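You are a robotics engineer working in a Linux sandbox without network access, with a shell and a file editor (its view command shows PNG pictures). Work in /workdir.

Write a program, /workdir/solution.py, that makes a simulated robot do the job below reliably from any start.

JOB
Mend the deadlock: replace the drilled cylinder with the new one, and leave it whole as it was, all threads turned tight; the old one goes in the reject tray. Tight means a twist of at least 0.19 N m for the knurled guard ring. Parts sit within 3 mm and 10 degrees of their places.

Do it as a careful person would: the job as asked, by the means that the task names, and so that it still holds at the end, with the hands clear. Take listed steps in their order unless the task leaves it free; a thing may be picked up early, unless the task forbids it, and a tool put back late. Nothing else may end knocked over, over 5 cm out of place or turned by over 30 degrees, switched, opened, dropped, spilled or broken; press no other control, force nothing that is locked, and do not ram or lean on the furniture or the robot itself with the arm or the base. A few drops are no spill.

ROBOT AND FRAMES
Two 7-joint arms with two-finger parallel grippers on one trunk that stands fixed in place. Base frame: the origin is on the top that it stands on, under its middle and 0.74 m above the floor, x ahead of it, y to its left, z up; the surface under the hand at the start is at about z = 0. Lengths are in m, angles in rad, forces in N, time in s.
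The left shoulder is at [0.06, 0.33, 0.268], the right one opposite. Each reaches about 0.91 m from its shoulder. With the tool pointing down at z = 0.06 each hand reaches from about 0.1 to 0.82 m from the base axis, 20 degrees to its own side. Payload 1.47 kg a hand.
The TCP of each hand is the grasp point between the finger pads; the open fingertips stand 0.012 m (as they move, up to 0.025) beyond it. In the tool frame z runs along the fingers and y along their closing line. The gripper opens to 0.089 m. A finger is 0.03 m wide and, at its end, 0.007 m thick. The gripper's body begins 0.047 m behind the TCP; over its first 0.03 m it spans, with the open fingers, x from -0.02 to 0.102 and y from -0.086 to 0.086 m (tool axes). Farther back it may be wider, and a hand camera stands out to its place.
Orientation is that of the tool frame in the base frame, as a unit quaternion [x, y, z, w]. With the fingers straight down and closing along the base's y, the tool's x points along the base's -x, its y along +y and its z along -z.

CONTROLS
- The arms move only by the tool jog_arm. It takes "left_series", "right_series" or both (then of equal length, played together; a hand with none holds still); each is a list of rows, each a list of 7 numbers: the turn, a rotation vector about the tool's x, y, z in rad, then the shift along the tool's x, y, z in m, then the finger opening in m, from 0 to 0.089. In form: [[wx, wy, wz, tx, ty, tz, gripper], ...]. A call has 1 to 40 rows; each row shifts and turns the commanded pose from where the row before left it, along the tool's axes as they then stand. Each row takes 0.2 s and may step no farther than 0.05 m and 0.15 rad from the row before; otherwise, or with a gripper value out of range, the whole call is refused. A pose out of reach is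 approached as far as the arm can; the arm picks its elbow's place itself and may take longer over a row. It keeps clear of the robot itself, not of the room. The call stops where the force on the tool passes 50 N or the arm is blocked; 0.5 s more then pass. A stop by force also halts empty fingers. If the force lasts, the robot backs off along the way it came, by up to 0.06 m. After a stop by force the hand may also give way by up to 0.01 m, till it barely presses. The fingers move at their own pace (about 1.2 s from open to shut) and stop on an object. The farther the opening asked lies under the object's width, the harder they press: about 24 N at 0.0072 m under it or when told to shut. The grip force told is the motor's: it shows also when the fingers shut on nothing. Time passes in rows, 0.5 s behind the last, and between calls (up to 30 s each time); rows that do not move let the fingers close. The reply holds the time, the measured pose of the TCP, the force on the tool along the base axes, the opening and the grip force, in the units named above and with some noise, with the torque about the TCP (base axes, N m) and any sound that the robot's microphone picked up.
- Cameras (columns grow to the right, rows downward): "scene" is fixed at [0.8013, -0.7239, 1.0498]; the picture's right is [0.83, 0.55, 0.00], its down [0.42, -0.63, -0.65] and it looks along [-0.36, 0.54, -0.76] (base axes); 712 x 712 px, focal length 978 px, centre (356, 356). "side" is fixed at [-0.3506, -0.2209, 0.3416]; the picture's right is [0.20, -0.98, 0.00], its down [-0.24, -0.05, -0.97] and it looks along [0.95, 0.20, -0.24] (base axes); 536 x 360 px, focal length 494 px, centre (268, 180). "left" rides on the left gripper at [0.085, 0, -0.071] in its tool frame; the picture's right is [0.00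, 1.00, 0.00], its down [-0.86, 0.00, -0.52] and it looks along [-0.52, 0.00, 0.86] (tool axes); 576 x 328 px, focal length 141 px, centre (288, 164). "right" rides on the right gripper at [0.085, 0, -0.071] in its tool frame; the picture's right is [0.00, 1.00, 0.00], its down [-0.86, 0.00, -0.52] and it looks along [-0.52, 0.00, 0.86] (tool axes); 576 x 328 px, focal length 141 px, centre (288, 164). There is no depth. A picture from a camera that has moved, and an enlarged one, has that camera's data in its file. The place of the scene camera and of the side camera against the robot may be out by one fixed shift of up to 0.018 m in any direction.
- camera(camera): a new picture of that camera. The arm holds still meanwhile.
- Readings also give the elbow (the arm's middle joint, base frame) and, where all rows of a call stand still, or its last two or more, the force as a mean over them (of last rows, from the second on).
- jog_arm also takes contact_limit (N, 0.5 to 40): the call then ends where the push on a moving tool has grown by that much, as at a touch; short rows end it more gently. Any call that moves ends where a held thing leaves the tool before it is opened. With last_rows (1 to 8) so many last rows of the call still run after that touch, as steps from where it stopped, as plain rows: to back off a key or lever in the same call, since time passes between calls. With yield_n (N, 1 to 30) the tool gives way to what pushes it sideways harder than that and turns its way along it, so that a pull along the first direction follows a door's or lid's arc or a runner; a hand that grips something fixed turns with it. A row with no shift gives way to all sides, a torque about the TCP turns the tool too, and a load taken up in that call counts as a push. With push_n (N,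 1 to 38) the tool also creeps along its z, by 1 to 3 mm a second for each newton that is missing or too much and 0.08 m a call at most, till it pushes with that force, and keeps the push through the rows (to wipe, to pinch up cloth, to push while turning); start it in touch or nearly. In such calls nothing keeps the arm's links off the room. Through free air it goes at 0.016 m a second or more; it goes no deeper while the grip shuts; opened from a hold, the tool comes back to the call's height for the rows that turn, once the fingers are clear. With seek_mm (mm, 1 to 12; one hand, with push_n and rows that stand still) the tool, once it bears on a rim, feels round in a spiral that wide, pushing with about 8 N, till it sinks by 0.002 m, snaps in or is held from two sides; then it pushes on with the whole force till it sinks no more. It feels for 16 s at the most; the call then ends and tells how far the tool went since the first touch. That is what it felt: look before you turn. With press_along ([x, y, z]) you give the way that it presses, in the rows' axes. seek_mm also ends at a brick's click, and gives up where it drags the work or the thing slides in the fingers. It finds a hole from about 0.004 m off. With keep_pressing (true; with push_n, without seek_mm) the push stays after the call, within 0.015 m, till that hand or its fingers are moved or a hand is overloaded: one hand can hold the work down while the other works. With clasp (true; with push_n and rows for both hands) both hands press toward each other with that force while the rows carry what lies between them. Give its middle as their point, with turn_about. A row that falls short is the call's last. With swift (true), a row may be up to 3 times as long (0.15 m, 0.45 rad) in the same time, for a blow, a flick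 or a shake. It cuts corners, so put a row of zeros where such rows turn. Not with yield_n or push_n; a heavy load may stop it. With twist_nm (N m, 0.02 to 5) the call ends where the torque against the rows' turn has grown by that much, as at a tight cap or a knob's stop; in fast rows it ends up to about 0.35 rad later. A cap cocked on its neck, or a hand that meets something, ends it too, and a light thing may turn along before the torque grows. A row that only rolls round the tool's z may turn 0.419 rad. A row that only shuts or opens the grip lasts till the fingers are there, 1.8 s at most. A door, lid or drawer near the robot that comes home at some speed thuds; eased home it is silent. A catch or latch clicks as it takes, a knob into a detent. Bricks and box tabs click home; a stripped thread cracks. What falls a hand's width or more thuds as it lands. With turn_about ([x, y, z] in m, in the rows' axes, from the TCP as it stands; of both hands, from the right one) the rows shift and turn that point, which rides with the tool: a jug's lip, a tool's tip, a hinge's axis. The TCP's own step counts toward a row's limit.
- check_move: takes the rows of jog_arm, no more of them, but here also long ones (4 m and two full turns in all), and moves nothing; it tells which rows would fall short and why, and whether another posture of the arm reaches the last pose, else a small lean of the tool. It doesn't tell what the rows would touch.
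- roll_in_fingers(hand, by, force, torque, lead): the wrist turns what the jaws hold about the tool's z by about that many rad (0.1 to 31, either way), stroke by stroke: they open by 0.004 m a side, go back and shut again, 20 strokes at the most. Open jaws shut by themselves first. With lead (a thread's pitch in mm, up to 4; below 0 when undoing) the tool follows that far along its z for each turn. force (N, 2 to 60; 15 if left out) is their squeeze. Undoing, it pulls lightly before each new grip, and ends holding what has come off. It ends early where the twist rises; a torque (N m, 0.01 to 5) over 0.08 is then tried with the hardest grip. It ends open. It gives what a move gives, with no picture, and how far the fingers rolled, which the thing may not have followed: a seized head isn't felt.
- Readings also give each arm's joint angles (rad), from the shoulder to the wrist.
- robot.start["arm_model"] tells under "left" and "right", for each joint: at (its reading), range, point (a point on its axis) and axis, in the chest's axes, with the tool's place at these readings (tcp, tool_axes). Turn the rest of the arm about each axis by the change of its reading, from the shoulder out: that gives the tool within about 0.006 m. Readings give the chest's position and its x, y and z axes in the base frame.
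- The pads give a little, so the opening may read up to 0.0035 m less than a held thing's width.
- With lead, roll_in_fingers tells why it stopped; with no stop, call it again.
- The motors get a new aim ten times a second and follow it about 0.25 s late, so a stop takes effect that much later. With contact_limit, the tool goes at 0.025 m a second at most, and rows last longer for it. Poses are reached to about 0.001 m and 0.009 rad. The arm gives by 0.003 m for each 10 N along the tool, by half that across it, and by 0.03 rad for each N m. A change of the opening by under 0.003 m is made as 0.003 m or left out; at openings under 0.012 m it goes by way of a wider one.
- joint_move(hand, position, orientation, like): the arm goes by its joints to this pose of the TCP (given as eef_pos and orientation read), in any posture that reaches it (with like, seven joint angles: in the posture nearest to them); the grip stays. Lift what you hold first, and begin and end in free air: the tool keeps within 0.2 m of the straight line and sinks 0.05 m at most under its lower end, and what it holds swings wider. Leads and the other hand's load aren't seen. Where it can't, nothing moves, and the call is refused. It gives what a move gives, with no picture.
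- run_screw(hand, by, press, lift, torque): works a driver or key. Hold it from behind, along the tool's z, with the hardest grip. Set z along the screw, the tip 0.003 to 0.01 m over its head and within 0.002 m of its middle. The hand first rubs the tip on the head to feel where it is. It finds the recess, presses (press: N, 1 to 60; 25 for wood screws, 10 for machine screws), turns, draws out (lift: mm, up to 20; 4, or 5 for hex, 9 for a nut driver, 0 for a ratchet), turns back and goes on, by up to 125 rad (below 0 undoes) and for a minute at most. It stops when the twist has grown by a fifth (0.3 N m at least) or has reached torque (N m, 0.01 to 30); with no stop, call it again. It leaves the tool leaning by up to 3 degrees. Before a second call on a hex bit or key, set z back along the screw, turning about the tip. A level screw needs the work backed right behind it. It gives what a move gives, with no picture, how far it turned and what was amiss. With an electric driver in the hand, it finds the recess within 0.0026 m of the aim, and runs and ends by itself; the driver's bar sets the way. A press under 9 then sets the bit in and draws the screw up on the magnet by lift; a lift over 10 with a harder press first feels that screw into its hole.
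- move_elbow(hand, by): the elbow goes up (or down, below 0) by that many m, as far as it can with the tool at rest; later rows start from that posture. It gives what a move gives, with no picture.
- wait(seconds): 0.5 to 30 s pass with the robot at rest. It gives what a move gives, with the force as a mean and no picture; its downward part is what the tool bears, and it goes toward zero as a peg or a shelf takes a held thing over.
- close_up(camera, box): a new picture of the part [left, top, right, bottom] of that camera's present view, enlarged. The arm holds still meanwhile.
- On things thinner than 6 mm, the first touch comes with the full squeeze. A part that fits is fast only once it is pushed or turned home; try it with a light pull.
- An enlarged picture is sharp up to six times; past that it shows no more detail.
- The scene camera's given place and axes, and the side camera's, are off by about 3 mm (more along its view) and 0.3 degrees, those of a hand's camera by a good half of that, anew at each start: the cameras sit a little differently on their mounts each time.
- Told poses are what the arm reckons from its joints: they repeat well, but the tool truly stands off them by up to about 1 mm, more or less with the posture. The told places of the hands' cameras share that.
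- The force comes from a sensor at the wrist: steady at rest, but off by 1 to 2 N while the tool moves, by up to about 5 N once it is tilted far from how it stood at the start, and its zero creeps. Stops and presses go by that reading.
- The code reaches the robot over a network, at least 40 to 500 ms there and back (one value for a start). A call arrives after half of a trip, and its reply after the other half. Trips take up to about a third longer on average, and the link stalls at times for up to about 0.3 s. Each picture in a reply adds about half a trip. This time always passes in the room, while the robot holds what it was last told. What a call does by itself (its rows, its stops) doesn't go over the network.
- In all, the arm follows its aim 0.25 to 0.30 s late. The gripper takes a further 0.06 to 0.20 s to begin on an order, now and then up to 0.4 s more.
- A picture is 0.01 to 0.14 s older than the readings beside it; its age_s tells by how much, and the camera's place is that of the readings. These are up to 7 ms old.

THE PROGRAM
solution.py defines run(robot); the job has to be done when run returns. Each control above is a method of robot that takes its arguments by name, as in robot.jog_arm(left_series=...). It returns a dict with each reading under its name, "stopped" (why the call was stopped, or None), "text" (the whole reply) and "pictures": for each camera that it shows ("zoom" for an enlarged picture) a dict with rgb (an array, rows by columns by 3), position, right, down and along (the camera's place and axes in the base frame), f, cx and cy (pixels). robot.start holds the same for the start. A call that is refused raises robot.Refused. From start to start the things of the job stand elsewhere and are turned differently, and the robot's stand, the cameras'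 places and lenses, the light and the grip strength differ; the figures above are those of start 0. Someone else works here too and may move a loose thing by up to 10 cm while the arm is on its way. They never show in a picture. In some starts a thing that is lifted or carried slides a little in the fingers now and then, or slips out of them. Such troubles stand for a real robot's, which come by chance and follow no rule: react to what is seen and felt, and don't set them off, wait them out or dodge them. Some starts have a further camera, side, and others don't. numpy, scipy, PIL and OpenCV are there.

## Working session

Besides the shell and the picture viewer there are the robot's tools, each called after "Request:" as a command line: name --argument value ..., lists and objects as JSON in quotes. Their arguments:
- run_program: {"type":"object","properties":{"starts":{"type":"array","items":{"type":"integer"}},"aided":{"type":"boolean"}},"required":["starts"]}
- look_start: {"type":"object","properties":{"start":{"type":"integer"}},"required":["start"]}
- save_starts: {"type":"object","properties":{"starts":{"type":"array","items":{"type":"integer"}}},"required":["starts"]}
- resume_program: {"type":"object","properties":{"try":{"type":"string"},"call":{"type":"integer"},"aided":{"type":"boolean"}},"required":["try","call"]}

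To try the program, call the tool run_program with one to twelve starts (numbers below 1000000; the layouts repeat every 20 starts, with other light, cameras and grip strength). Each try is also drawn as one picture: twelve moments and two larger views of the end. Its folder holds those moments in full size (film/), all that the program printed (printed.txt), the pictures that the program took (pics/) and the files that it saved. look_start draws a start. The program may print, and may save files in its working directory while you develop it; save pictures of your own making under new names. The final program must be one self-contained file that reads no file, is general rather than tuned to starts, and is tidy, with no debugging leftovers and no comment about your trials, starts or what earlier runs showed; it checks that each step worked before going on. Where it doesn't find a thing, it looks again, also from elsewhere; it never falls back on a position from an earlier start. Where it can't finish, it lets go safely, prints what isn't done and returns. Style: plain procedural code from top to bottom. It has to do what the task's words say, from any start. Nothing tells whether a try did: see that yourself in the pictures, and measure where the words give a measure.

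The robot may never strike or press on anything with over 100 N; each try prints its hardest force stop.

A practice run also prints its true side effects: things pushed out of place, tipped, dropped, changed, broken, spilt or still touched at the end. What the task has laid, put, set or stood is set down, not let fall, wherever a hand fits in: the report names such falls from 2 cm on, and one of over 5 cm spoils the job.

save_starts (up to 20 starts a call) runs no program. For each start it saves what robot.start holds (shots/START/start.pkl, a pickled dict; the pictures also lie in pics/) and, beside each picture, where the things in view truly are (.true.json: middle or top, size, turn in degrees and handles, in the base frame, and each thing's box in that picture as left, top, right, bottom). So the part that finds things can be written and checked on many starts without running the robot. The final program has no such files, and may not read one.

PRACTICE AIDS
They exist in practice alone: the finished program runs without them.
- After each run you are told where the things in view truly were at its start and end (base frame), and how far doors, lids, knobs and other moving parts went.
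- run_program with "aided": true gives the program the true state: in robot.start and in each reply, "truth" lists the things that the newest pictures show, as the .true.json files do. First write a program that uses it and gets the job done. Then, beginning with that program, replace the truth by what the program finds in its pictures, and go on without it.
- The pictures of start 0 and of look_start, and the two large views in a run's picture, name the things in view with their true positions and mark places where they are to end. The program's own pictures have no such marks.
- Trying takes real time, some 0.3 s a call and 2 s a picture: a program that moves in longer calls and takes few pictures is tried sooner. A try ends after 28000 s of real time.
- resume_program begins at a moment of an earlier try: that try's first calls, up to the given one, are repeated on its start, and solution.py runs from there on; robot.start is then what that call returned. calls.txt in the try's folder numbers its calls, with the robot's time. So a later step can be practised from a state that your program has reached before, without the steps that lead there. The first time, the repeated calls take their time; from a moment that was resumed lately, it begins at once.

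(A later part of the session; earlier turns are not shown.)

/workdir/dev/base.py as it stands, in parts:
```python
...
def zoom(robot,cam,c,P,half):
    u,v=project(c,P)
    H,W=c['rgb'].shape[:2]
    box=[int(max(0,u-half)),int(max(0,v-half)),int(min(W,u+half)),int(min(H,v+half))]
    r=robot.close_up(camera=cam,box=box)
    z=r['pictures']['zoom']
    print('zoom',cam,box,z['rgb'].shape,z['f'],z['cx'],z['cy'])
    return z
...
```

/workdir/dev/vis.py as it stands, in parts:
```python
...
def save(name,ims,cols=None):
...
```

```bash
cd /workdir && sed -n 820,1199p solution.py
```

```text
def glance(part, goal):
    """One close look from where the grip would begin; True if the part stands upright about where it was expected."""
    guess = S.where[part.name]
    point, yaw, lean, hindrance = plan_grip(part, guess, goal)
    if hindrance > BEYOND:
        return study(part)
    make_room(point)
    S.gap = 0.089
    travel(at(point, max(HOVER, point[2] + 0.03)), wrap(yaw - heading(point)), lean)
    view = close_view(guess, 0.05)
    guesses = resting_poses(part, disc(guess, 0.025, 0.002), False)
    pose, score = fit(part, guesses, [view], standing(view), 0.002, 0.0003)
    if score < 0.43 or not right_colour(part, pose, [view]):
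        return False
    if not on_lock(pose):
        error = floor_under(pose) + part.half - pose[2]
        if abs(error) > 0.005:
            return False
        pose[:3] += (pose[:3] - view.position) * error / (pose[2] - view.position[2])
    if part is NEW:
        turn = keyway_turn(view, pose[:3] + NEW.half * UP)
        if turn is None:
            return False
        S.turn[NEW.name] = turn
    S.where[part.name] = pose
    return True


def study(part, least=0.35):
    """Three close looks, for a part that may have fallen over; True if it is about where it was expected."""
    guess = S.where[part.name]
    views = look_around(guess, 0.04)
    guesses = np.vstack([guess, resting_poses(part, disc(guess, 0.018, 0.003), True)])
    pose, score = fit(part, guesses, views, tumbling, 0.003, 0.0004, 6, plausibility)
    doubtful = any(apart(pose, other) < 0.02 for other in loose_others(part))
    if score < (0.45 if doubtful else least) or not right_colour(part, pose, views):
        return False
    if part is NEW:
        pose = keyway_end(pose, views)
        turn = keyway_turn(views[-1], pose[:3] + NEW.half * pose[3:])
        S.turn[NEW.name] = turn or 0.0
    elif part is not RING and pose[5] < 0:
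        pose[3:] *= -1
    S.where[part.name] = pose
    return True


def locate(part, goal):
    """Measures where a part is; if it has gone, searches ever farther, and at last for a fainter outline."""
    last, wrong = S.where.get(part.name, S.lock), []
    if part.name in S.where and not any(apart(last, pose) < 0.005 for pose in S.vacant):
        if glance(part, goal) if last[5] > 0.98 else study(part):
            return
    for middle, radius, least in ((last, 0.14, 0.35), (last, 0.24, 0.35), (S.lock, 0.36, 0.35), (last, 0.16, 0.29)):
        views = look_around(middle, radius)
        wrong = wrong if least > 0.3 else []
        for _ in range(2):
            pose, score = spot_part(part, views, middle, radius, wrong)
            if score < 0.25:
                break
            S.where[part.name] = pose
            if (abs(pose[5]) > 0.9 and glance(part, goal)) or study(part, least):
                return
            wrong.append(pose)
    raise Unfinished(f'the {part.name} was not found')


def check_hold(part):
    """Measures how the part sits in the fingers, where it may have slid; returns by how much that was news."""
    point, axes = tool()
    middle, axis = point + axes @ S.hold[:3], axes @ S.hold[3:]
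    view = close_view(middle + 0.4 * part.half * axis, part.radius + 0.014)
    slides = [middle + 0.0015 * (x * axes[:, 0] + z * axes[:, 2]) for x in range(-5, 6) for z in range(-3, 9)]
    across = np.cross(axes[:, 1], axis)
    shifting = [shift(axes[:, 0]), shift(axes[:, 1]), shift(2 * normal(middle - view.position))]
    pose, score = fit(part, poses_of(slides, axis), [view], lambda _: shifting, 0.0015, 0.0002)
    tilts = normal(axis + np.outer(np.arange(-4, 5) * 0.08, across))
    tilting = shifting + [np.r_[-40 * part.half * across, 40 * across]]
    tilted, tilted_score = fit(part, poses_of(slides, tilts), [view], lambda _: tilting, 0.0015, 0.0002)
    if tilted_score > score + 0.06:
        pose, score = tilted, tilted_score
    if score < 0.35:
        return 0.0
    news = np.linalg.norm(pose[:3] - middle) + part.half * np.linalg.norm(pose[3:] - axis)
    S.hold = np.r_[axes.T @ (pose[:3] - point), axes.T @ pose[3:]]
    turn = keyway_turn(view, pose[:3] + NEW.half * pose[3:]) if part is NEW and pose[5] > 0.98 else None
    if turn is not None:
        news += part.radius * abs(wrap(turn - bearing(axes[:, 1]) - S.hold_turn))
        S.hold_turn = turn - bearing(axes[:, 1])
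    return news


# ---------------------------------------------------------------- handling the parts

def take_hold_of(part, pose):
    point, axes = tool()
    S.held, S.hold = part, np.r_[axes.T @ (pose[:3] - point), axes.T @ pose[3:]] * [1, 0, 1, 1, 0, 1]
    S.hold_turn, S.vacant = S.turn.get(part.name, 0.0) - bearing(axes[:, 1]), []


def let_go_of(part):
    """Notes where a part that has left the fingers is to be expected."""
    point, axes = tool()
    middle, axis = point + axes @ S.hold[:3], axes @ S.hold[3:]
    axis = UP * np.sign(axis[2]) if abs(axis[2]) > 0.7 else normal(axis * [1, 1, 0])
    height = part.seat if apart(middle, S.lock) < 0.004 else floor_under(middle) + extent(part, axis[2])
    S.held, S.where[part.name] = None, np.r_[at(middle, height), axis]
    if part.name in S.turn:
        S.turn[part.name] = S.hold_turn + bearing(axes[:, 1])


def release(part):
    let_go_of(part)
    fingers(part.gap)
    rise(HOVER)


def grip_ring(wrist):
    """Takes a fresh grip on the guard ring, centred on the lock, with the wrist wound to this angle."""
    if reading('gripper_force') > 5:
        fingers(0.072)
    S.gap = 0.072
    roll(wrist - posture()[1], 0.4)
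    if lower(at(S.lock, 0.073), facing(heading(S.lock) + wrist, 0.0), 8):
        raise Setback('the fingers met something on their way round the guard ring')
    fingers(2 * RING.radius - 0.015)
    if not gripping(RING):
        raise Setback('the fingers did not find the guard ring')


def unscrew():
    """Undoes the guard ring stroke by stroke, till a light pull lifts it."""
    for _ in range(10):
        grip_ring(-WRIST_RANGE)
        roll(2 * WRIST_RANGE, 0.2)
        point = tool()[0]
        if not rise(point[2] + 0.006, contact_limit=8) and gripping(RING):
            return take_hold_of(RING, np.r_[tool()[0] - RING.depth * UP, UP])
    raise Unfinished('the guard ring does not come off')


def tighten():
    """Turns the guard ring on in small steps till it bears well over the twist asked; returns the most it bore."""
    grip_ring(WRIST_RANGE)
    twists = [0.0, 0.0]
    for _ in range(45):
        roll(-0.03, 0.04)
        twists = sorted(twists + [reading('wrist_torque')[2]])
        if twists[-3] > 1.6 * TIGHT or twists[-1] > 2.4 * TIGHT:
            break
    return twists[-1]


def screw_down():
    """Runs the guard ring down its thread stroke by stroke and tightens it; returns the twist that it bore."""
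    for _ in range(10):
        grip_ring(WRIST_RANGE)
        if roll(-2 * WRIST_RANGE, 0.14, 0.0016, twist_nm=0.14):
            twist = tighten()
            if twist > 1.5 * TIGHT:
                fingers(0.072)
                rise(HOVER)
                return twist
    raise Setback('the guard ring does not take its thread')


def grip(part, goal):
    """Grips a part by its round sides; one that lies hemmed in is pinched as a plain lump, any way that fits."""
    pose = S.where[part.name]
    point, yaw, lean, hindrance = plan_grip(part, pose, goal)
    if hindrance > BLOCKED and abs(pose[5]) <= 0.99:
        span = np.hypot(part.radius, part.half)
        part = SimpleNamespace(name=part.name, radius=span, half=extent(part, pose[5]), depth=0.0, tips=0.025,
                               gap=2 * span + 0.014)
        pose = np.r_[pose[:3], UP]
        point, yaw, lean, hindrance = plan_grip(part, pose, 'bench')
    if hindrance > BEYOND and not on_lock(pose):
        raise Unfinished(f'the {part.name} is out of reach')
    S.gap = part.gap
    travel(at(point, max(HOVER, point[2] + 0.03)), wrap(yaw - heading(point)), lean)
    if lower(point, facing(yaw, lean), 6) and tool()[0][2] > point[2] + 0.004:
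        S.balked.append((point, facing(yaw, lean)))
        if sum(apart(place, pose) < 0.035 for place, _ in S.balked) > 3 and not on_lock(pose):
            S.vacant.append(pose)
        raise Setback(f'the fingers met something on their way to the {part.name}')
    fingers(2 * part.radius - 0.015 if part in PARTS else 0.0)
    if part not in PARTS:
        part.radius = np.clip(reading('grip_width') / 2, 0.0075, part.radius)
    if not gripping(part):
        if reading('grip_width') < 2 * part.radius - 0.012 and not on_lock(pose):
            S.vacant.append(pose)
        raise Setback(f'the fingers did not find the {part.name}')
    take_hold_of(part, pose)


def pick(part, goal):
    seated = on_lock(S.where[part.name])
    if seated and part is RING:
        unscrew()
    else:
        grip(part, goal)
    if rise(carrying_height(*tool()), **({'contact_limit': 20} if seated else {})):
        release(S.held)
        raise Setback(f'the {part.name} is stuck')


def set_down(part, goal):
    """Lowers the held part till it touches the floor of the tray, or a clear piece of bench, and lets go.

    An early touch means that the place is taken, unless it comes as early at the next: then the part hangs low.
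    """
    for _ in range(3):
        point, yaw, lean = plan_release(part, goal)
        travel(point, wrap(yaw - heading(point)), lean)
        if goal != 'tray':
            break
        before = S.tray
        if not spot_tray([wide_view()], S.tray, 0.14):
            set_down(part, 'bench')
            find_tray()
            raise Setback('the reject tray was not where it had been')
        if apart(S.tray, before) < 0.01:
            break
    if part in PARTS:
        check_hold(part)
    axes = facing(yaw, lean)
    offset, axis = axes @ S.hold[:3], axes @ S.hold[3:]
    point[2] = floor_under(point + offset) + extent(part, axis[2]) - offset[2]
    for force in (3, 6):
        lower(point - 0.005 * UP, axes, force)
        early = tool()[0][2] - point[2]
        if early < (0.003 if force == 3 else 0.011) or S.taken and abs(early - S.taken[-1][2]) < 0.004:
            return release(part)
    S.taken.append(at(point + offset, early))
    raise Setback(f'something lay under the {part.name}')


def line_up(part, twist):
    """Carries the held part over the lock; returns the tool's pose that seats it, or None if this grip will not do."""
    news = np.inf
    for looks in range(4):
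        yaw = lock_yaw(part, twist)
        axes = facing(yaw, held_tilt())
        point = at(S.lock, part.seat) - axes @ S.hold[:3]
        if abs(held_tilt()) > 0.07 or abs(wrap(yaw - heading(point))) > WRIST_RANGE + 0.2:
            return None
        if news > 0.0015 and looks < 3:
            travel(point, wrap(yaw - heading(point)), held_tilt())
            news = check_hold(part)
    return point, axes


def insert(part):
    """Lowers the held part onto the lock, feeling for the way in; failing that, sets it down for a new grip."""
    for twist in (0.0, 0.08, -0.08):
        seated = line_up(part, twist)
        if seated is None:
            break
        point, axes = seated
        low_enough = point[2] + (0.007 if part is RING else 0.0035)
        follow([(at(point, carrying_height(point, axes) - 0.008), axes)], 0.005)
        lower(point - 0.003 * UP, axes, 5)
        if tool()[0][2] > low_enough:
            jog([[0] * 6] * 10, push_n=10, seek_mm=3)
        if tool()[0][2] <= low_enough:
            return release(part)
        print(f'the {part.name} did not go on')
        rise(carrying_height(*tool()))
    set_down(part, 'bench')


def arrived(part, goal):
    pose = S.where[part.name]
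    if goal == 'lock':
        keyed = part is not NEW or abs(wrap(S.turn[NEW.name] - bearing(S.lock[3:]))) < np.radians(9)
        return on_lock(pose) and keyed and pose[2] < part.seat + (0.012 if part is RING else 0.004)
    if goal == 'tray' and pose[2] < 0.032 and not spot_tray([wide_view()], S.tray, 0.14):
        find_tray()
    return pose[2] < 0.032 and (beside(tray_block(), pose[:3]) < 0) == (goal == 'tray')


def recover(setback):
    """Gets the hand clear after a setback; what it holds, it keeps."""
    print(f'{setback}; trying again')
    try:
        if not S.held:
            fingers(min(max(reading('grip_width') + 0.016, S.gap), 0.089))
        rise(carrying_height(*tool()) if S.held else HOVER + 0.01)
    except Setback:
        point, axes = tool()
        with contextlib.suppress(Setback):
            jog([np.r_[0, 0, 0, 0.02 * normal(SHOULDERS[S.hand] + [0.4, 0, 0.25] - point) @ axes]] * 3)


def bring(part, goal):
    """Takes a part to the 'bench', the 'tray' or the 'lock', till a look shows it there."""
    for _ in range(20):
        try:
            if not S.held:
                locate(part, goal)
                if arrived(part, goal):
                    return
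                pick(part, goal)
            if goal == 'lock' and S.held is part:
                insert(part)
            else:
                set_down(S.held, 'tray' if goal == 'tray' else 'bench')
        except Setback as setback:
            recover(setback)
    raise Unfinished(f'the {part.name} could not be brought to the {goal}')


# ---------------------------------------------------------------- the job

def survey():
    """Finds the lock and what stands round it, and makes sure of the new cylinder before anything is undone."""
    views = find_lock()
    S.bench_tint = np.median(yellowness(views, disc(S.lock, 0.25, 0.01)))
    find_leaflet(views)
    if not spot_tray(views, S.lock, 0.36):
        find_tray()
    make_room(S.tray)
    pose, score = spot_part(NEW, views, S.lock, 0.36, [])
    if score > 0.25:
        S.where[NEW.name] = pose
    calibrate()
    for part in (RING, COLLAR, OLD):
        S.where[part.name] = np.r_[at(S.lock, part.seat), UP]
    S.turn[COLLAR.name] = bearing(S.lock[3:])
    locate(NEW, 'bench')


def fit_guard_ring():
    for _ in range(3):
        bring(RING, 'lock')
        try:
            twist = screw_down()
            locate(RING, 'lock')
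            if on_lock(S.where[RING.name]) and S.where[RING.name][2] < RING.seat + 0.0018:
                print(f'the guard ring is home and bore {twist:.2f} N m')
                return
        except Setback as setback:
            recover(setback)
        bring(RING, 'bench')
    raise Unfinished('the guard ring does not go home')


def clear_off():
    """Sets down whatever is still held and lifts the open hand away."""
    for attempt in range(4):
        try:
            if S.held and attempt < 2:
                set_down(S.held, 'bench')
            elif S.held:
                point, axes = tool()
                jog([np.r_[0, 0, 0, -0.005 * axes[2]]] * int(point[2] / 0.005), contact_limit=5)
                let_go_of(S.held)
            fingers(min(reading('grip_width') + 0.02, 0.089))
            rise(0.22)
            return
        except (Setback, Unfinished) as trouble:
            recover(trouble)


def run(robot):
    vars(S).update(robot=robot, reply=robot.start, hand='left', gap=0.089, held=None, camera_error=np.zeros(3),
                   lock=None, tray=None, leaflet=None, where={}, turn={}, taken=[], vacant=[], balked=[])
    undone = ['find the parts', 'take the guard ring off', 'take the collar off', 'put the old cylinder in the tray',
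              'put the new cylinder in', 'put the collar back', 'screw the guard ring tight']
    try:
        survey()
        undone.pop(0)
        for part, goal in ((RING, 'bench'), (COLLAR, 'bench'), (OLD, 'tray'), (NEW, 'lock'), (COLLAR, 'lock')):
            bring(part, goal)
            undone.pop(0)
        fit_guard_ring()
        print('the deadlock is mended')
    except (Setback, Unfinished, robot.Refused) as trouble:
        print(f'{trouble}; not done: ' + ', '.join(undone))
    clear_off()
```

Request:
run_program --starts '[61,63,65,67,69,71,73,75,97,99,119,92]' --aided false

```text
start 61: the program ran to its end; ended at 310 s after 167 calls; force stops 0; side effects: none; picture: runs/028_start61/film.png
truly, at the start (base frame, m): new cylinder middle [0.362, -0.376, 0.02], turned 28.0 degrees; knurled guard ring middle [0.283, -0.212, 0.059], turned -45.0 degrees; drilled cylinder middle [0.282, -0.213, 0.05], turned -45.0 degrees; door scrap top [0.138, -0.074, 0.004], turned -45.0 degrees; leaflet middle [0.544, -0.127, 0.133], turned -57.0 degrees; reject tray middle [0.138, -0.074, 0.015], turned -45.0 degrees
truly, at the end (base frame, m): new cylinder middle [0.282, -0.213, 0.05], turned -46.0 degrees; knurled guard ring middle [0.283, -0.212, 0.059], turned -38.0 degrees; drilled cylinder middle [0.141, -0.088, 0.024], turned -1.0 degrees; door scrap top [0.138, -0.074, 0.004], turned -45.0 degrees; reject tray middle [0.138, -0.074, 0.015], turned -45.0 degrees; leaflet middle [0.544, -0.127, 0.133], turned -57.0 degrees
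the guard ring is home and bore 0.34 N m
the deadlock is mended

start 63: the program ran to its end; ended at 299 s after 167 calls; force stops 0; side effects: none; picture: runs/028_start63/film.png
truly, at the start (base frame, m): new cylinder middle [0.433, -0.316, 0.02], turned -38.0 degrees; knurled guard ring middle [0.283, -0.212, 0.059], turned -45.0 degrees; drilled cylinder middle [0.282, -0.213, 0.05], turned -45.0 degrees; door scrap top [0.138, -0.074, 0.004], turned -45.0 degrees; leaflet middle [0.491, -0.012, 0.133], turned -35.0 degrees
truly, at the end (base frame, m): new cylinder middle [0.282, -0.213, 0.05], turned -46.0 degrees; knurled guard ring middle [0.283, -0.212, 0.059], turned -37.0 degrees; drilled cylinder middle [0.142, -0.087, 0.024], turned -1.0 degrees; door scrap top [0.138, -0.074, 0.004], turned -45.0 degrees; leaflet middle [0.491, -0.012, 0.133], turned -35.0 degrees; reject tray middle [0.138, -0.074, 0.015], turned -45.0 degrees
the guard ring is home and bore 0.32 N m
the deadlock is mended

start 65: the program ran to its end; ended at 399 s after 215 calls; force stops 0; side effects: none; picture: runs/028_start65/film.png
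truly, at the start (base frame, m): new cylinder middle [0.37, -0.402, 0.02], turned 172.0 degrees; knurled guard ring middle [0.283, -0.283, 0.059], turned -45.0 degrees; drilled cylinder middle [0.282, -0.284, 0.05], turned -45.0 degrees; door scrap top [0.138, -0.145, 0.004], turned -45.0 degrees; leaflet middle [0.378, -0.073, 0.133], turned -36.0 degrees
truly, at the end (base frame, m): new cylinder middle [0.282, -0.285, 0.05], turned -45.0 degrees; knurled guard ring middle [0.283, -0.283, 0.059], turned -45.0 degrees; drilled cylinder middle [0.148, -0.131, 0.024], turned 10.0 degrees; door scrap top [0.138, -0.145, 0.004], turned -45.0 degrees; leaflet middle [0.378, -0.073, 0.133], turned -36.0 degrees; reject tray middle [0.138, -0.145, 0.015], turned -45.0 degrees
the guard ring did not go on
the guard ring did not go on
the guard ring did not go on
the guard ring did not go on
the guard ring is home and bore 0.66 N m
the deadlock is mended

start 67: the program ran to its end; ended at 324 s after 171 calls; force stops 0; side effects: none; picture: runs/028_start67/film.png
truly, at the start (base frame, m): new cylinder middle [0.383, -0.375, 0.02], turned 89.0 degrees; knurled guard ring middle [0.283, -0.212, 0.059], turned -45.0 degrees; drilled cylinder middle [0.282, -0.213, 0.05], turned -45.0 degrees; door scrap top [0.138, -0.074, 0.004], turned -45.0 degrees; leaflet middle [0.471, -0.053, 0.133], turned -62.0 degrees
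truly, at the end (base frame, m): new cylinder middle [0.282, -0.213, 0.05], turned -45.0 degrees; knurled guard ring middle [0.283, -0.212, 0.059], turned -63.0 degrees; drilled cylinder middle [0.141, -0.086, 0.024], turned -1.0 degrees; door scrap top [0.138, -0.074, 0.004], turned -45.0 degrees; leaflet middle [0.471, -0.053, 0.133], turned -62.0 degrees; reject tray middle [0.138, -0.074, 0.015], turned -45.0 degrees
the guard ring is home and bore 0.35 N m
the deadlock is mended

start 69: the program ran to its end; ended at 345 s after 191 calls; force stops 0; side effects: none; picture: runs/028_start69/film.png
truly, at the start (base frame, m): new cylinder middle [0.566, -0.344, 0.02], turned 28.0 degrees; knurled guard ring middle [0.354, -0.283, 0.059], turned -45.0 degrees; drilled cylinder middle [0.353, -0.284, 0.05], turned -45.0 degrees; door scrap top [0.209, -0.145, 0.004], turned -45.0 degrees; leaflet middle [0.641, -0.139, 0.133], turned -50.0 degrees; reject tray middle [0.209, -0.145, 0.015], turned -45.0 degrees
truly, at the end (base frame, m): new cylinder middle [0.352, -0.284, 0.05], turned -42.0 degrees; knurled guard ring middle [0.354, -0.283, 0.059], turned -32.0 degrees; drilled cylinder middle [0.218, -0.15, 0.024], turned -5.0 degrees; door scrap top [0.209, -0.145, 0.004], turned -45.0 degrees; leaflet middle [0.641, -0.139, 0.133], turned -50.0 degrees; reject tray middle [0.209, -0.145, 0.015], turned -45.0 degrees
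the guard ring did not go on
the guard ring is home and bore 0.35 N m
the deadlock is mended

start 71: the program ran to its end; ended at 346 s after 190 calls; force stops 0; side effects: none; picture: runs/028_start71/film.png
truly, at the start (base frame, m): new cylinder middle [0.162, -0.041, 0.02], turned 106.0 degrees; knurled guard ring middle [0.25, 0.15, 0.059], turned -90.0 degrees; drilled cylinder middle [0.248, 0.15, 0.05], turned -90.0 degrees; door scrap top [0.245, 0.35, 0.004], turned -90.0 degrees; leaflet middle [0.476, 0.24, 0.133], turned -92.0 degrees; reject tray middle [0.245, 0.35, 0.015], turned -90.0 degrees
truly, at the end (base frame, m): new cylinder middle [0.249, 0.149, 0.05], turned -93.0 degrees; knurled guard ring middle [0.25, 0.15, 0.059], turned -84.0 degrees; drilled cylinder middle [0.253, 0.348, 0.024], turned -132.0 degrees; door scrap top [0.245, 0.35, 0.004], turned -90.0 degrees; leaflet middle [0.476, 0.24, 0.133], turned -92.0 degrees; reject tray middle [0.245, 0.35, 0.015], turned -90.0 degrees
the fingers did not find the new cylinder; trying again
the guard ring is home and bore 0.72 N m
the deadlock is mended

start 73: the program ran to its end; ended at 398 s after 221 calls; force stops 0; side effects: none; picture: runs/028_start73/film.png
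truly, at the start (base frame, m): new cylinder middle [0.181, -0.037, 0.02], turned -95.0 degrees; knurled guard ring middle [0.25, 0.15, 0.059], turned -90.0 degrees; drilled cylinder middle [0.249, 0.15, 0.05], turned -90.0 degrees; door scrap top [0.245, 0.35, 0.004], turned -90.0 degrees; leaflet middle [0.478, 0.072, 0.133], turned -76.0 degrees; reject tray middle [0.245, 0.35, 0.015], turned -90.0 degrees
truly, at the end (base frame, m): new cylinder middle [0.249, 0.149, 0.05], turned -90.0 degrees; hardened steel collar middle [0.25, 0.149, 0.061], turned -88.0 degrees; knurled guard ring middle [0.25, 0.15, 0.059], turned 152.0 degrees; drilled cylinder middle [0.265, 0.346, 0.024], turned -74.0 degrees; door scrap top [0.246, 0.35, 0.004], turned -90.0 degrees; leaflet middle [0.478, 0.072, 0.133], turned -76.0 degrees; reject tray middle [0.246, 0.35, 0.015], turned -90.0 degrees
the collar slipped out of the fingers; trying again
the drilled cylinder slipped out of the fingers; trying again
the drilled cylinder slipped out of the fingers; trying again
the guard ring is home and bore 0.60 N m
the deadlock is mended

start 75: the program ran to its end; ended at 338 s after 170 calls; force stops 0; side effects: none; picture: runs/028_start75/film.png
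truly, at the start (base frame, m): new cylinder middle [0.192, 0.018, 0.02], turned 52.0 degrees; knurled guard ring middle [0.25, 0.15, 0.059], turned -90.0 degrees; drilled cylinder middle [0.249, 0.15, 0.05], turned -90.0 degrees; door scrap top [0.245, 0.35, 0.004], turned -90.0 degrees; leaflet middle [0.55, 0.099, 0.133], turned -104.0 degrees; reject tray middle [0.245, 0.35, 0.015], turned -90.0 degrees
truly, at the end (base frame, m): new cylinder middle [0.249, 0.149, 0.05], turned -91.0 degrees; hardened steel collar middle [0.25, 0.149, 0.061], turned -91.0 degrees; knurled guard ring middle [0.25, 0.15, 0.059], turned -79.0 degrees; drilled cylinder middle [0.254, 0.346, 0.024], turned -141.0 degrees; door scrap top [0.245, 0.35, 0.004], turned -90.0 degrees; reject tray middle [0.245, 0.35, 0.015], turned -90.0 degrees; leaflet middle [0.55, 0.099, 0.133], turned -104.0 degrees
the guard ring is home and bore 0.34 N m
the deadlock is mended

start 97: the program ran to its end; ended at 327 s after 175 calls; force stops 0; side effects: none; picture: runs/028_start97/film.png
truly, at the start (base frame, m): new cylinder middle [0.194, -0.009, 0.02], turned 96.0 degrees; knurled guard ring middle [0.25, 0.15, 0.059], turned -90.0 degrees; drilled cylinder middle [0.248, 0.15, 0.05], turned -90.0 degrees; door scrap top [0.245, 0.35, 0.004], turned -90.0 degrees; leaflet middle [0.548, 0.266, 0.133], turned -108.0 degrees; reject tray middle [0.245, 0.35, 0.015], turned -90.0 degrees; door chain box middle [0.705, 0.71, 0.035], turned -97.0 degrees
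truly, at the end (base frame, m): new cylinder middle [0.248, 0.15, 0.05], turned -91.0 degrees; hardened steel collar middle [0.25, 0.15, 0.061], turned -83.0 degrees; knurled guard ring middle [0.25, 0.15, 0.059], turned -77.0 degrees; drilled cylinder middle [0.256, 0.344, 0.024], turned -142.0 degrees; door scrap top [0.245, 0.35, 0.004], turned -90.0 degrees; reject tray middle [0.245, 0.35, 0.015], turned -90.0 degrees; leaflet middle [0.548, 0.266, 0.133], turned -108.0 degrees
the drilled cylinder slipped out of the fingers; trying again
the guard ring is home and bore 0.34 N m
the deadlock is mended

start 99: the program ran to its end; ended at 342 s after 178 calls; force stops 0; side effects: none; picture: runs/028_start99/film.png
truly, at the start (base frame, m): new cylinder middle [0.123, 0.144, 0.02], turned 39.0 degrees; knurled guard ring middle [0.25, 0.15, 0.059], turned -90.0 degrees; drilled cylinder middle [0.249, 0.15, 0.05], turned -90.0 degrees; door scrap top [0.245, 0.35, 0.004], turned -90.0 degrees; leaflet middle [0.531, 0.284, 0.133], turned -86.0 degrees; reject tray middle [0.245, 0.35, 0.015], turned -90.0 degrees
truly, at the end (base frame, m): new cylinder middle [0.248, 0.15, 0.05], turned -92.0 degrees; hardened steel collar middle [0.25, 0.149, 0.061], turned -92.0 degrees; knurled guard ring middle [0.25, 0.15, 0.059], turned -77.0 degrees; drilled cylinder middle [0.252, 0.349, 0.024], turned -151.0 degrees; door scrap top [0.245, 0.35, 0.004], turned -90.0 degrees; reject tray middle [0.245, 0.35, 0.015], turned -90.0 degrees; leaflet middle [0.531, 0.284, 0.133], turned -86.0 degrees
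the guard ring is home and bore 0.36 N m
the deadlock is mended

start 119: the program ran to its end; ended at 340 s after 183 calls; force stops 0; side effects: none; picture: runs/028_start119/film.png
truly, at the start (base frame, m): new cylinder middle [0.123, 0.144, 0.02], turned 39.0 degrees; knurled guard ring middle [0.25, 0.15, 0.059], turned -90.0 degrees; drilled cylinder middle [0.249, 0.15, 0.05], turned -90.0 degrees; door scrap top [0.245, 0.35, 0.004], turned -90.0 degrees; leaflet middle [0.531, 0.284, 0.133], turned -86.0 degrees; reject tray middle [0.245, 0.35, 0.015], turned -90.0 degrees
truly, at the end (base frame, m): new cylinder middle [0.248, 0.15, 0.05], turned -92.0 degrees; hardened steel collar middle [0.25, 0.15, 0.061], turned -95.0 degrees; knurled guard ring middle [0.25, 0.15, 0.059], turned -76.0 degrees; drilled cylinder middle [0.255, 0.348, 0.024], turned -143.0 degrees; door scrap top [0.245, 0.35, 0.004], turned -90.0 degrees; reject tray middle [0.245, 0.35, 0.015], turned -90.0 degrees; leaflet middle [0.531, 0.284, 0.133], turned -86.0 degrees
the collar slipped out of the fingers; trying again
the guard ring is home and bore 0.37 N m
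the deadlock is mended

start 92: the program ran to its end; ended at 339 s after 163 calls; force stops 0; side effects: none; picture: runs/028_start92/film.png
truly, at the start (base frame, m): new cylinder middle [0.12, 0.077, 0.02], turned 102.0 degrees; knurled guard ring middle [0.25, 0.25, 0.059], turned -90.0 degrees; drilled cylinder middle [0.249, 0.25, 0.05], turned -90.0 degrees; door scrap top [0.245, 0.45, 0.004], turned -90.0 degrees; leaflet middle [0.5, 0.298, 0.133], turned -70.0 degrees; reject tray middle [0.245, 0.45, 0.015], turned -90.0 degrees
truly, at the end (base frame, m): new cylinder middle [0.249, 0.25, 0.05], turned -90.0 degrees; knurled guard ring middle [0.25, 0.25, 0.059], turned -91.0 degrees; drilled cylinder middle [0.244, 0.447, 0.024], turned -34.0 degrees; door scrap top [0.246, 0.45, 0.004], turned -90.0 degrees; leaflet middle [0.5, 0.298, 0.133], turned -70.0 degrees; reject tray middle [0.246, 0.45, 0.015], turned -90.0 degrees
the guard ring is home and bore 0.35 N m
the deadlock is mended
```

```bash
cd /workdir && ls runs/028_start65 runs/028_start65/pics | head -120 && cat runs/028_start65/calls.txt | sed -n 95,215p | cut -c1-220; cat dev/poses.py
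```

```text
runs/028_start65:
calls.txt
film
film.png
pics
printed.txt
solution.py

runs/028_start65/pics:
000_left.json
000_left.png
000_right.json
000_right.png
000_scene.json
000_scene.png
000_side.json
000_side.png
004_right.json
004_right.png
006_right.json
006_right.png
009_right.json
009_right.png
013_zoom.json
013_zoom.png
016_zoom.json
016_zoom.png
018_zoom.json
018_zoom.png
023_zoom.json
023_zoom.png
026_zoom.json
026_zoom.png
028_zoom.json
028_zoom.png
032_zoom.json
032_zoom.png
067_zoom.json
067_zoom.png
074_zoom.json
074_zoom.png
077_zoom.json
077_zoom.png
085_zoom.json
085_zoom.png
092_zoom.json
092_zoom.png
094_zoom.json
094_zoom.png
101_right.json
101_right.png
102_zoom.json
102_zoom.png
108_zoom.json
108_zoom.png
109_right.json
109_right.png
112_zoom.json
112_zoom.png
119_zoom.json
119_zoom.png
126_zoom.json
126_zoom.png
129_zoom.json
129_zoom.png
136_zoom.json
136_zoom.png
142_zoom.json
142_zoom.png
144_zoom.json
144_zoom.png
151_zoom.json
151_zoom.png
158_zoom.json
158_zoom.png
165_zoom.json
165_zoom.png
167_zoom.json
167_zoom.png
173_zoom.json
173_zoom.png
180_zoom.json
180_zoom.png
186_zoom.json
186_zoom.png
193_zoom.json
193_zoom.png
199_zoom.json
199_zoom.png
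250_zoom.json
250_zoom.png
95 182.7 s close_up
96 184.2 s jog_arm
97 186.5 s jog_arm
98 187.8 s jog_arm
99 188.9 s jog_arm
100 190.3 s move_elbow
101 191.7 s jog_arm
102 191.9 s close_up
103 194.9 s jog_arm
104 195.0 s close_up
105 197.6 s jog_arm
106 201.8 s jog_arm
107 203.3 s jog_arm
108 204.6 s jog_arm
109 207.4 s jog_arm
110 207.6 s close_up
111 209.2 s jog_arm
112 211.5 s jog_arm
113 212.8 s jog_arm
114 213.9 s jog_arm
115 215.3 s jog_arm
116 215.5 s close_up
117 218.0 s jog_arm
118 218.1 s close_up
119 220.1 s jog_arm
120 224.3 s jog_arm
121 226.0 s jog_arm
122 227.3 s jog_arm
123 229.8 s jog_arm
124 229.9 s close_up
125 231.5 s jog_arm
126 233.4 s jog_arm
127 239.9 s jog_arm
128 241.0 s jog_arm
129 242.0 s jog_arm
130 242.1 s close_up
131 243.8 s jog_arm
132 245.7 s jog_arm
133 249.4 s jog_arm
134 250.5 s jog_arm
135 251.4 s jog_arm
136 251.5 s close_up
137 254.9 s jog_arm
138 255.1 s close_up
139 258.4 s jog_arm
140 259.7 s jog_arm
141 261.4 s jog_arm
142 263.0 s jog_arm
143 263.1 s close_up
144 265.0 s jog_arm
145 269.3 s jog_arm
146 270.8 s jog_arm
147 272.0 s jog_arm
148 274.7 s jog_arm
149 274.8 s close_up
150 276.4 s jog_arm
151 278.4 s jog_arm
152 284.3 s jog_arm
153 285.4 s jog_arm
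154 286.2 s jog_arm
155 286.4 s close_up
156 287.9 s jog_arm
157 289.8 s jog_arm
158 294.7 s jog_arm
159 295.8 s jog_arm
160 296.7 s jog_arm
161 296.8 s close_up
162 298.3 s jog_arm
163 300.6 s jog_arm
164 301.9 s jog_arm
165 303.1 s jog_arm
166 304.6 s jog_arm
167 304.7 s close_up
168 307.9 s jog_arm
169 310.4 s jog_arm
170 311.9 s jog_arm
171 319.6 s jog_arm
172 321.1 s jog_arm
173 324.3 s jog_arm
174 325.2 s jog_arm
175 326.8 s jog_arm
176 334.8 s jog_arm
177 336.1 s jog_arm
178 339.4 s jog_arm
179 340.3 s jog_arm
180 341.8 s jog_arm
181 350.2 s jog_arm
182 352.3 s jog_arm
183 355.6 s jog_arm
184 356.5 s jog_arm
185 358.0 s jog_arm
186 365.5 s jog_arm
187 367.6 s jog_arm
188 370.6 s jog_arm
189 371.5 s jog_arm
190 373.0 s jog_arm
191 373.9 s jog_arm
192 374.7 s jog_arm
193 375.6 s jog_arm
194 376.6 s jog_arm
195 377.5 s jog_arm
196 379.1 s jog_arm
197 380.0 s jog_arm
198 380.9 s jog_arm
199 381.8 s jog_arm
200 382.7 s jog_arm
201 383.6 s jog_arm
202 384.6 s jog_arm
203 385.5 s jog_arm
204 386.4 s jog_arm
205 387.3 s jog_arm
206 388.2 s jog_arm
207 389.1 s jog_arm
208 390.0 s jog_arm
209 392.0 s jog_arm
210 393.3 s jog_arm
211 394.7 s move_elbow
212 396.1 s jog_arm
213 396.3 s close_up
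214 397.5 s jog_arm
215 399.4 s jog_arm
import json,glob,numpy as np,sys
np.set_printoptions(precision=3,suppress=True)
run,a,b=sys.argv[1],int(sys.argv[2]),int(sys.argv[3]); sy=0.33 if len(sys.argv)<5 else -0.33
for f in sorted(glob.glob(f'/workdir/runs/{run}/pics/*.json')):
    n=int(f.split('/')[-1][:3])
    if a<=n<=b and 'true' not in f:
        d=json.load(open(f)); 
        r,dn,al=map(np.array,(d['right'],d['down'],d['along']))
        x=-0.857*dn-0.515*al; z=-0.515*dn+0.857*al
        p=np.array(d['position'])-0.085*x+0.071*z
        h=np.arctan2(p[1]-sy,p[0]-0.06)
        yaw=np.arctan2(r[1],r[0])+np.pi/2
        print(f.split('/')[-1],p,'reach %.3f'%np.hypot(p[0]-.06,p[1]-sy),'yaw %.2f wrist %.2f'%(yaw,(yaw-h+np.pi)%(2*np.pi)-np.pi),'lean %.2f'%np.arctan2(x[2],-z[2]))
```

View /workdir/runs/028_start65/film.png

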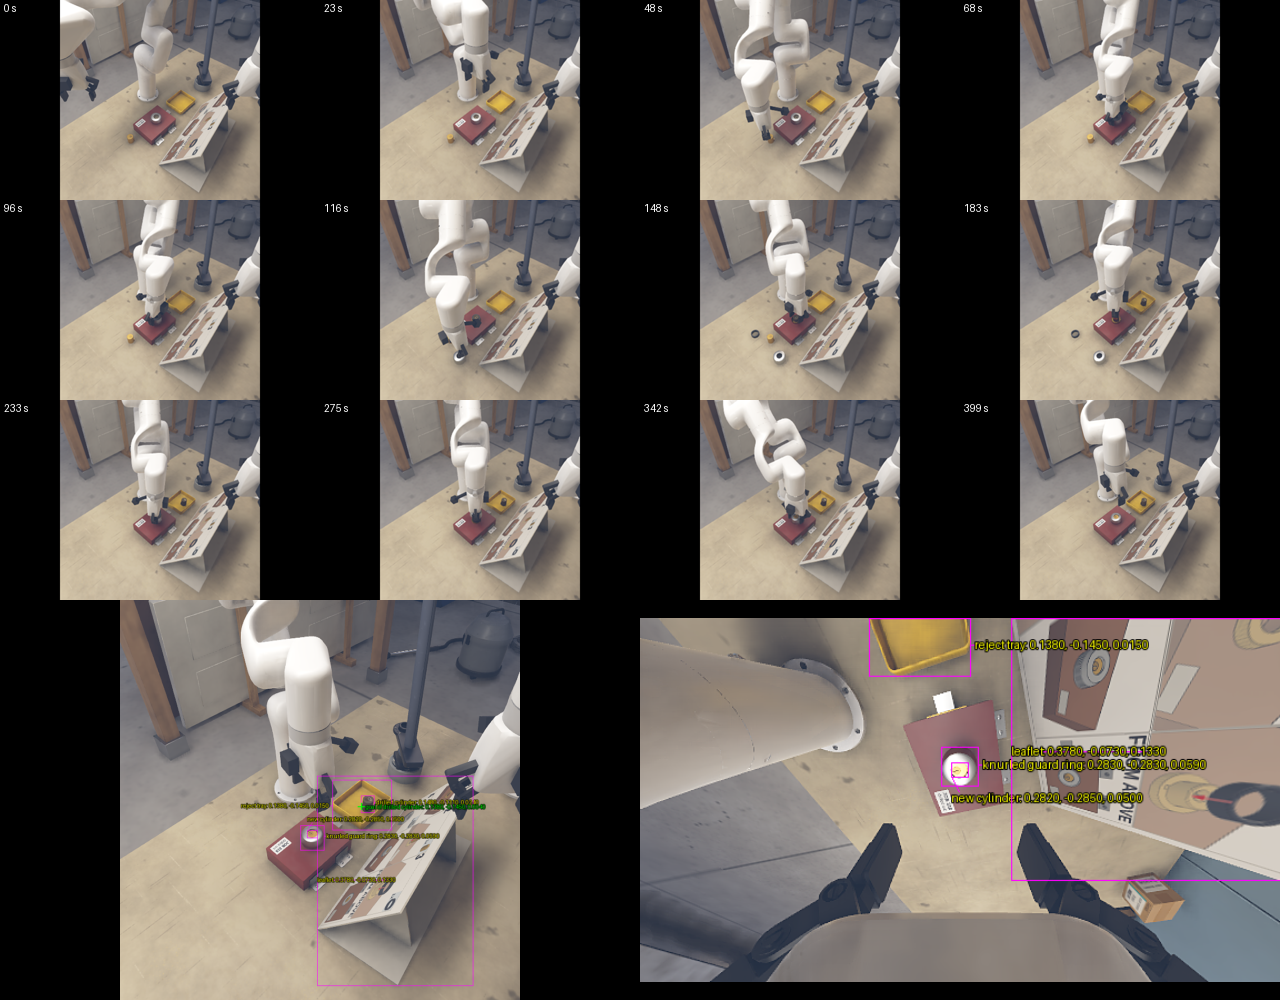

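```bash
cd /workdir && python3 dev/poses.py 028_start65 110 260 r; cat > dev/mont.py <<'EOF'
import sys,glob
from PIL import Image, ImageDraw
run,a,b,out=sys.argv[1],int(sys.argv[2]),int(sys.argv[3]),sys.argv[4]
fs=[f for f in sorted(glob.glob(f'/workdir/runs/{run}/pics/*zoom.png')) if a<=int(f.split('/')[-1][:3])<=b]
W=300;n=5
im=Image.new('RGB',(W*n,W*((len(fs)+n-1)//n)))
for i,f in enumerate(fs):
    p=Image.open(f).convert('RGB'); p.thumbnail((W,W)); ImageDraw.Draw(p).text((4,4),f.split('/')[-1],fill=(0,255,0))
    im.paste(p,(W*(i%n),W*(i//n)))
im.save(out)
EOF
python3 dev/mont.py 028_start65 119 260 /tmp/m65.png; cat runs/028_start65/pics/144_zoom.json
```

```text
112_zoom.json [ 0.37  -0.405  0.116] reach 0.319 yaw 2.06 wrist 2.30 lean -0.01
119_zoom.json [ 0.285 -0.283  0.118] reach 0.230 yaw 4.55 wrist -1.93 lean -0.01
126_zoom.json [ 0.285 -0.283  0.114] reach 0.230 yaw 4.50 wrist -1.99 lean 0.00
129_zoom.json [ 0.336 -0.481  0.114] reach 0.314 yaw 3.77 wrist -2.01 lean -0.01
136_zoom.json [ 0.285 -0.282  0.113] reach 0.230 yaw 4.49 wrist -2.00 lean -0.01
142_zoom.json [ 0.284 -0.282  0.114] reach 0.229 yaw 4.49 wrist -2.00 lean -0.01
144_zoom.json [ 0.46  -0.358  0.113] reach 0.401 yaw 4.21 wrist -2.00 lean -0.00
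151_zoom.json [ 0.284 -0.282  0.111] reach 0.229 yaw 4.49 wrist -2.01 lean 0.00
158_zoom.json [ 0.284 -0.282  0.113] reach 0.229 yaw 4.47 wrist -2.02 lean -0.01
165_zoom.json [ 0.284 -0.284  0.114] reach 0.229 yaw 4.45 wrist -2.04 lean -0.01
167_zoom.json [ 0.41  -0.406  0.068] reach 0.358 yaw 4.27 wrist -1.80 lean 0.07
173_zoom.json [ 0.41  -0.407  0.114] reach 0.359 yaw 4.26 wrist -1.81 lean -0.00
180_zoom.json [ 0.285 -0.283  0.112] reach 0.230 yaw 4.69 wrist -1.80 lean 0.00
186_zoom.json [ 0.284 -0.283  0.112] reach 0.229 yaw 4.71 wrist -1.78 lean -0.01
193_zoom.json [ 0.283 -0.282  0.111] reach 0.228 yaw -1.57 wrist -1.78 lean 0.00
199_zoom.json [ 0.285 -0.283  0.115] reach 0.230 yaw 4.69 wrist -1.80 lean -0.00
250_zoom.json [ 0.284 -0.284  0.114] reach 0.229 yaw 2.11 wrist 1.90 lean -0.01
{"position": [0.42, -0.433, 0.1843], "right": [-0.8784, 0.4779, 0.0034], "down": [0.4112, 0.7521, 0.5152], "along": [0.2436, 0.4539, -0.8572], "f": 618.4, "cx": 292.4, "cy": 214.3, "age_s": 0.097}
```

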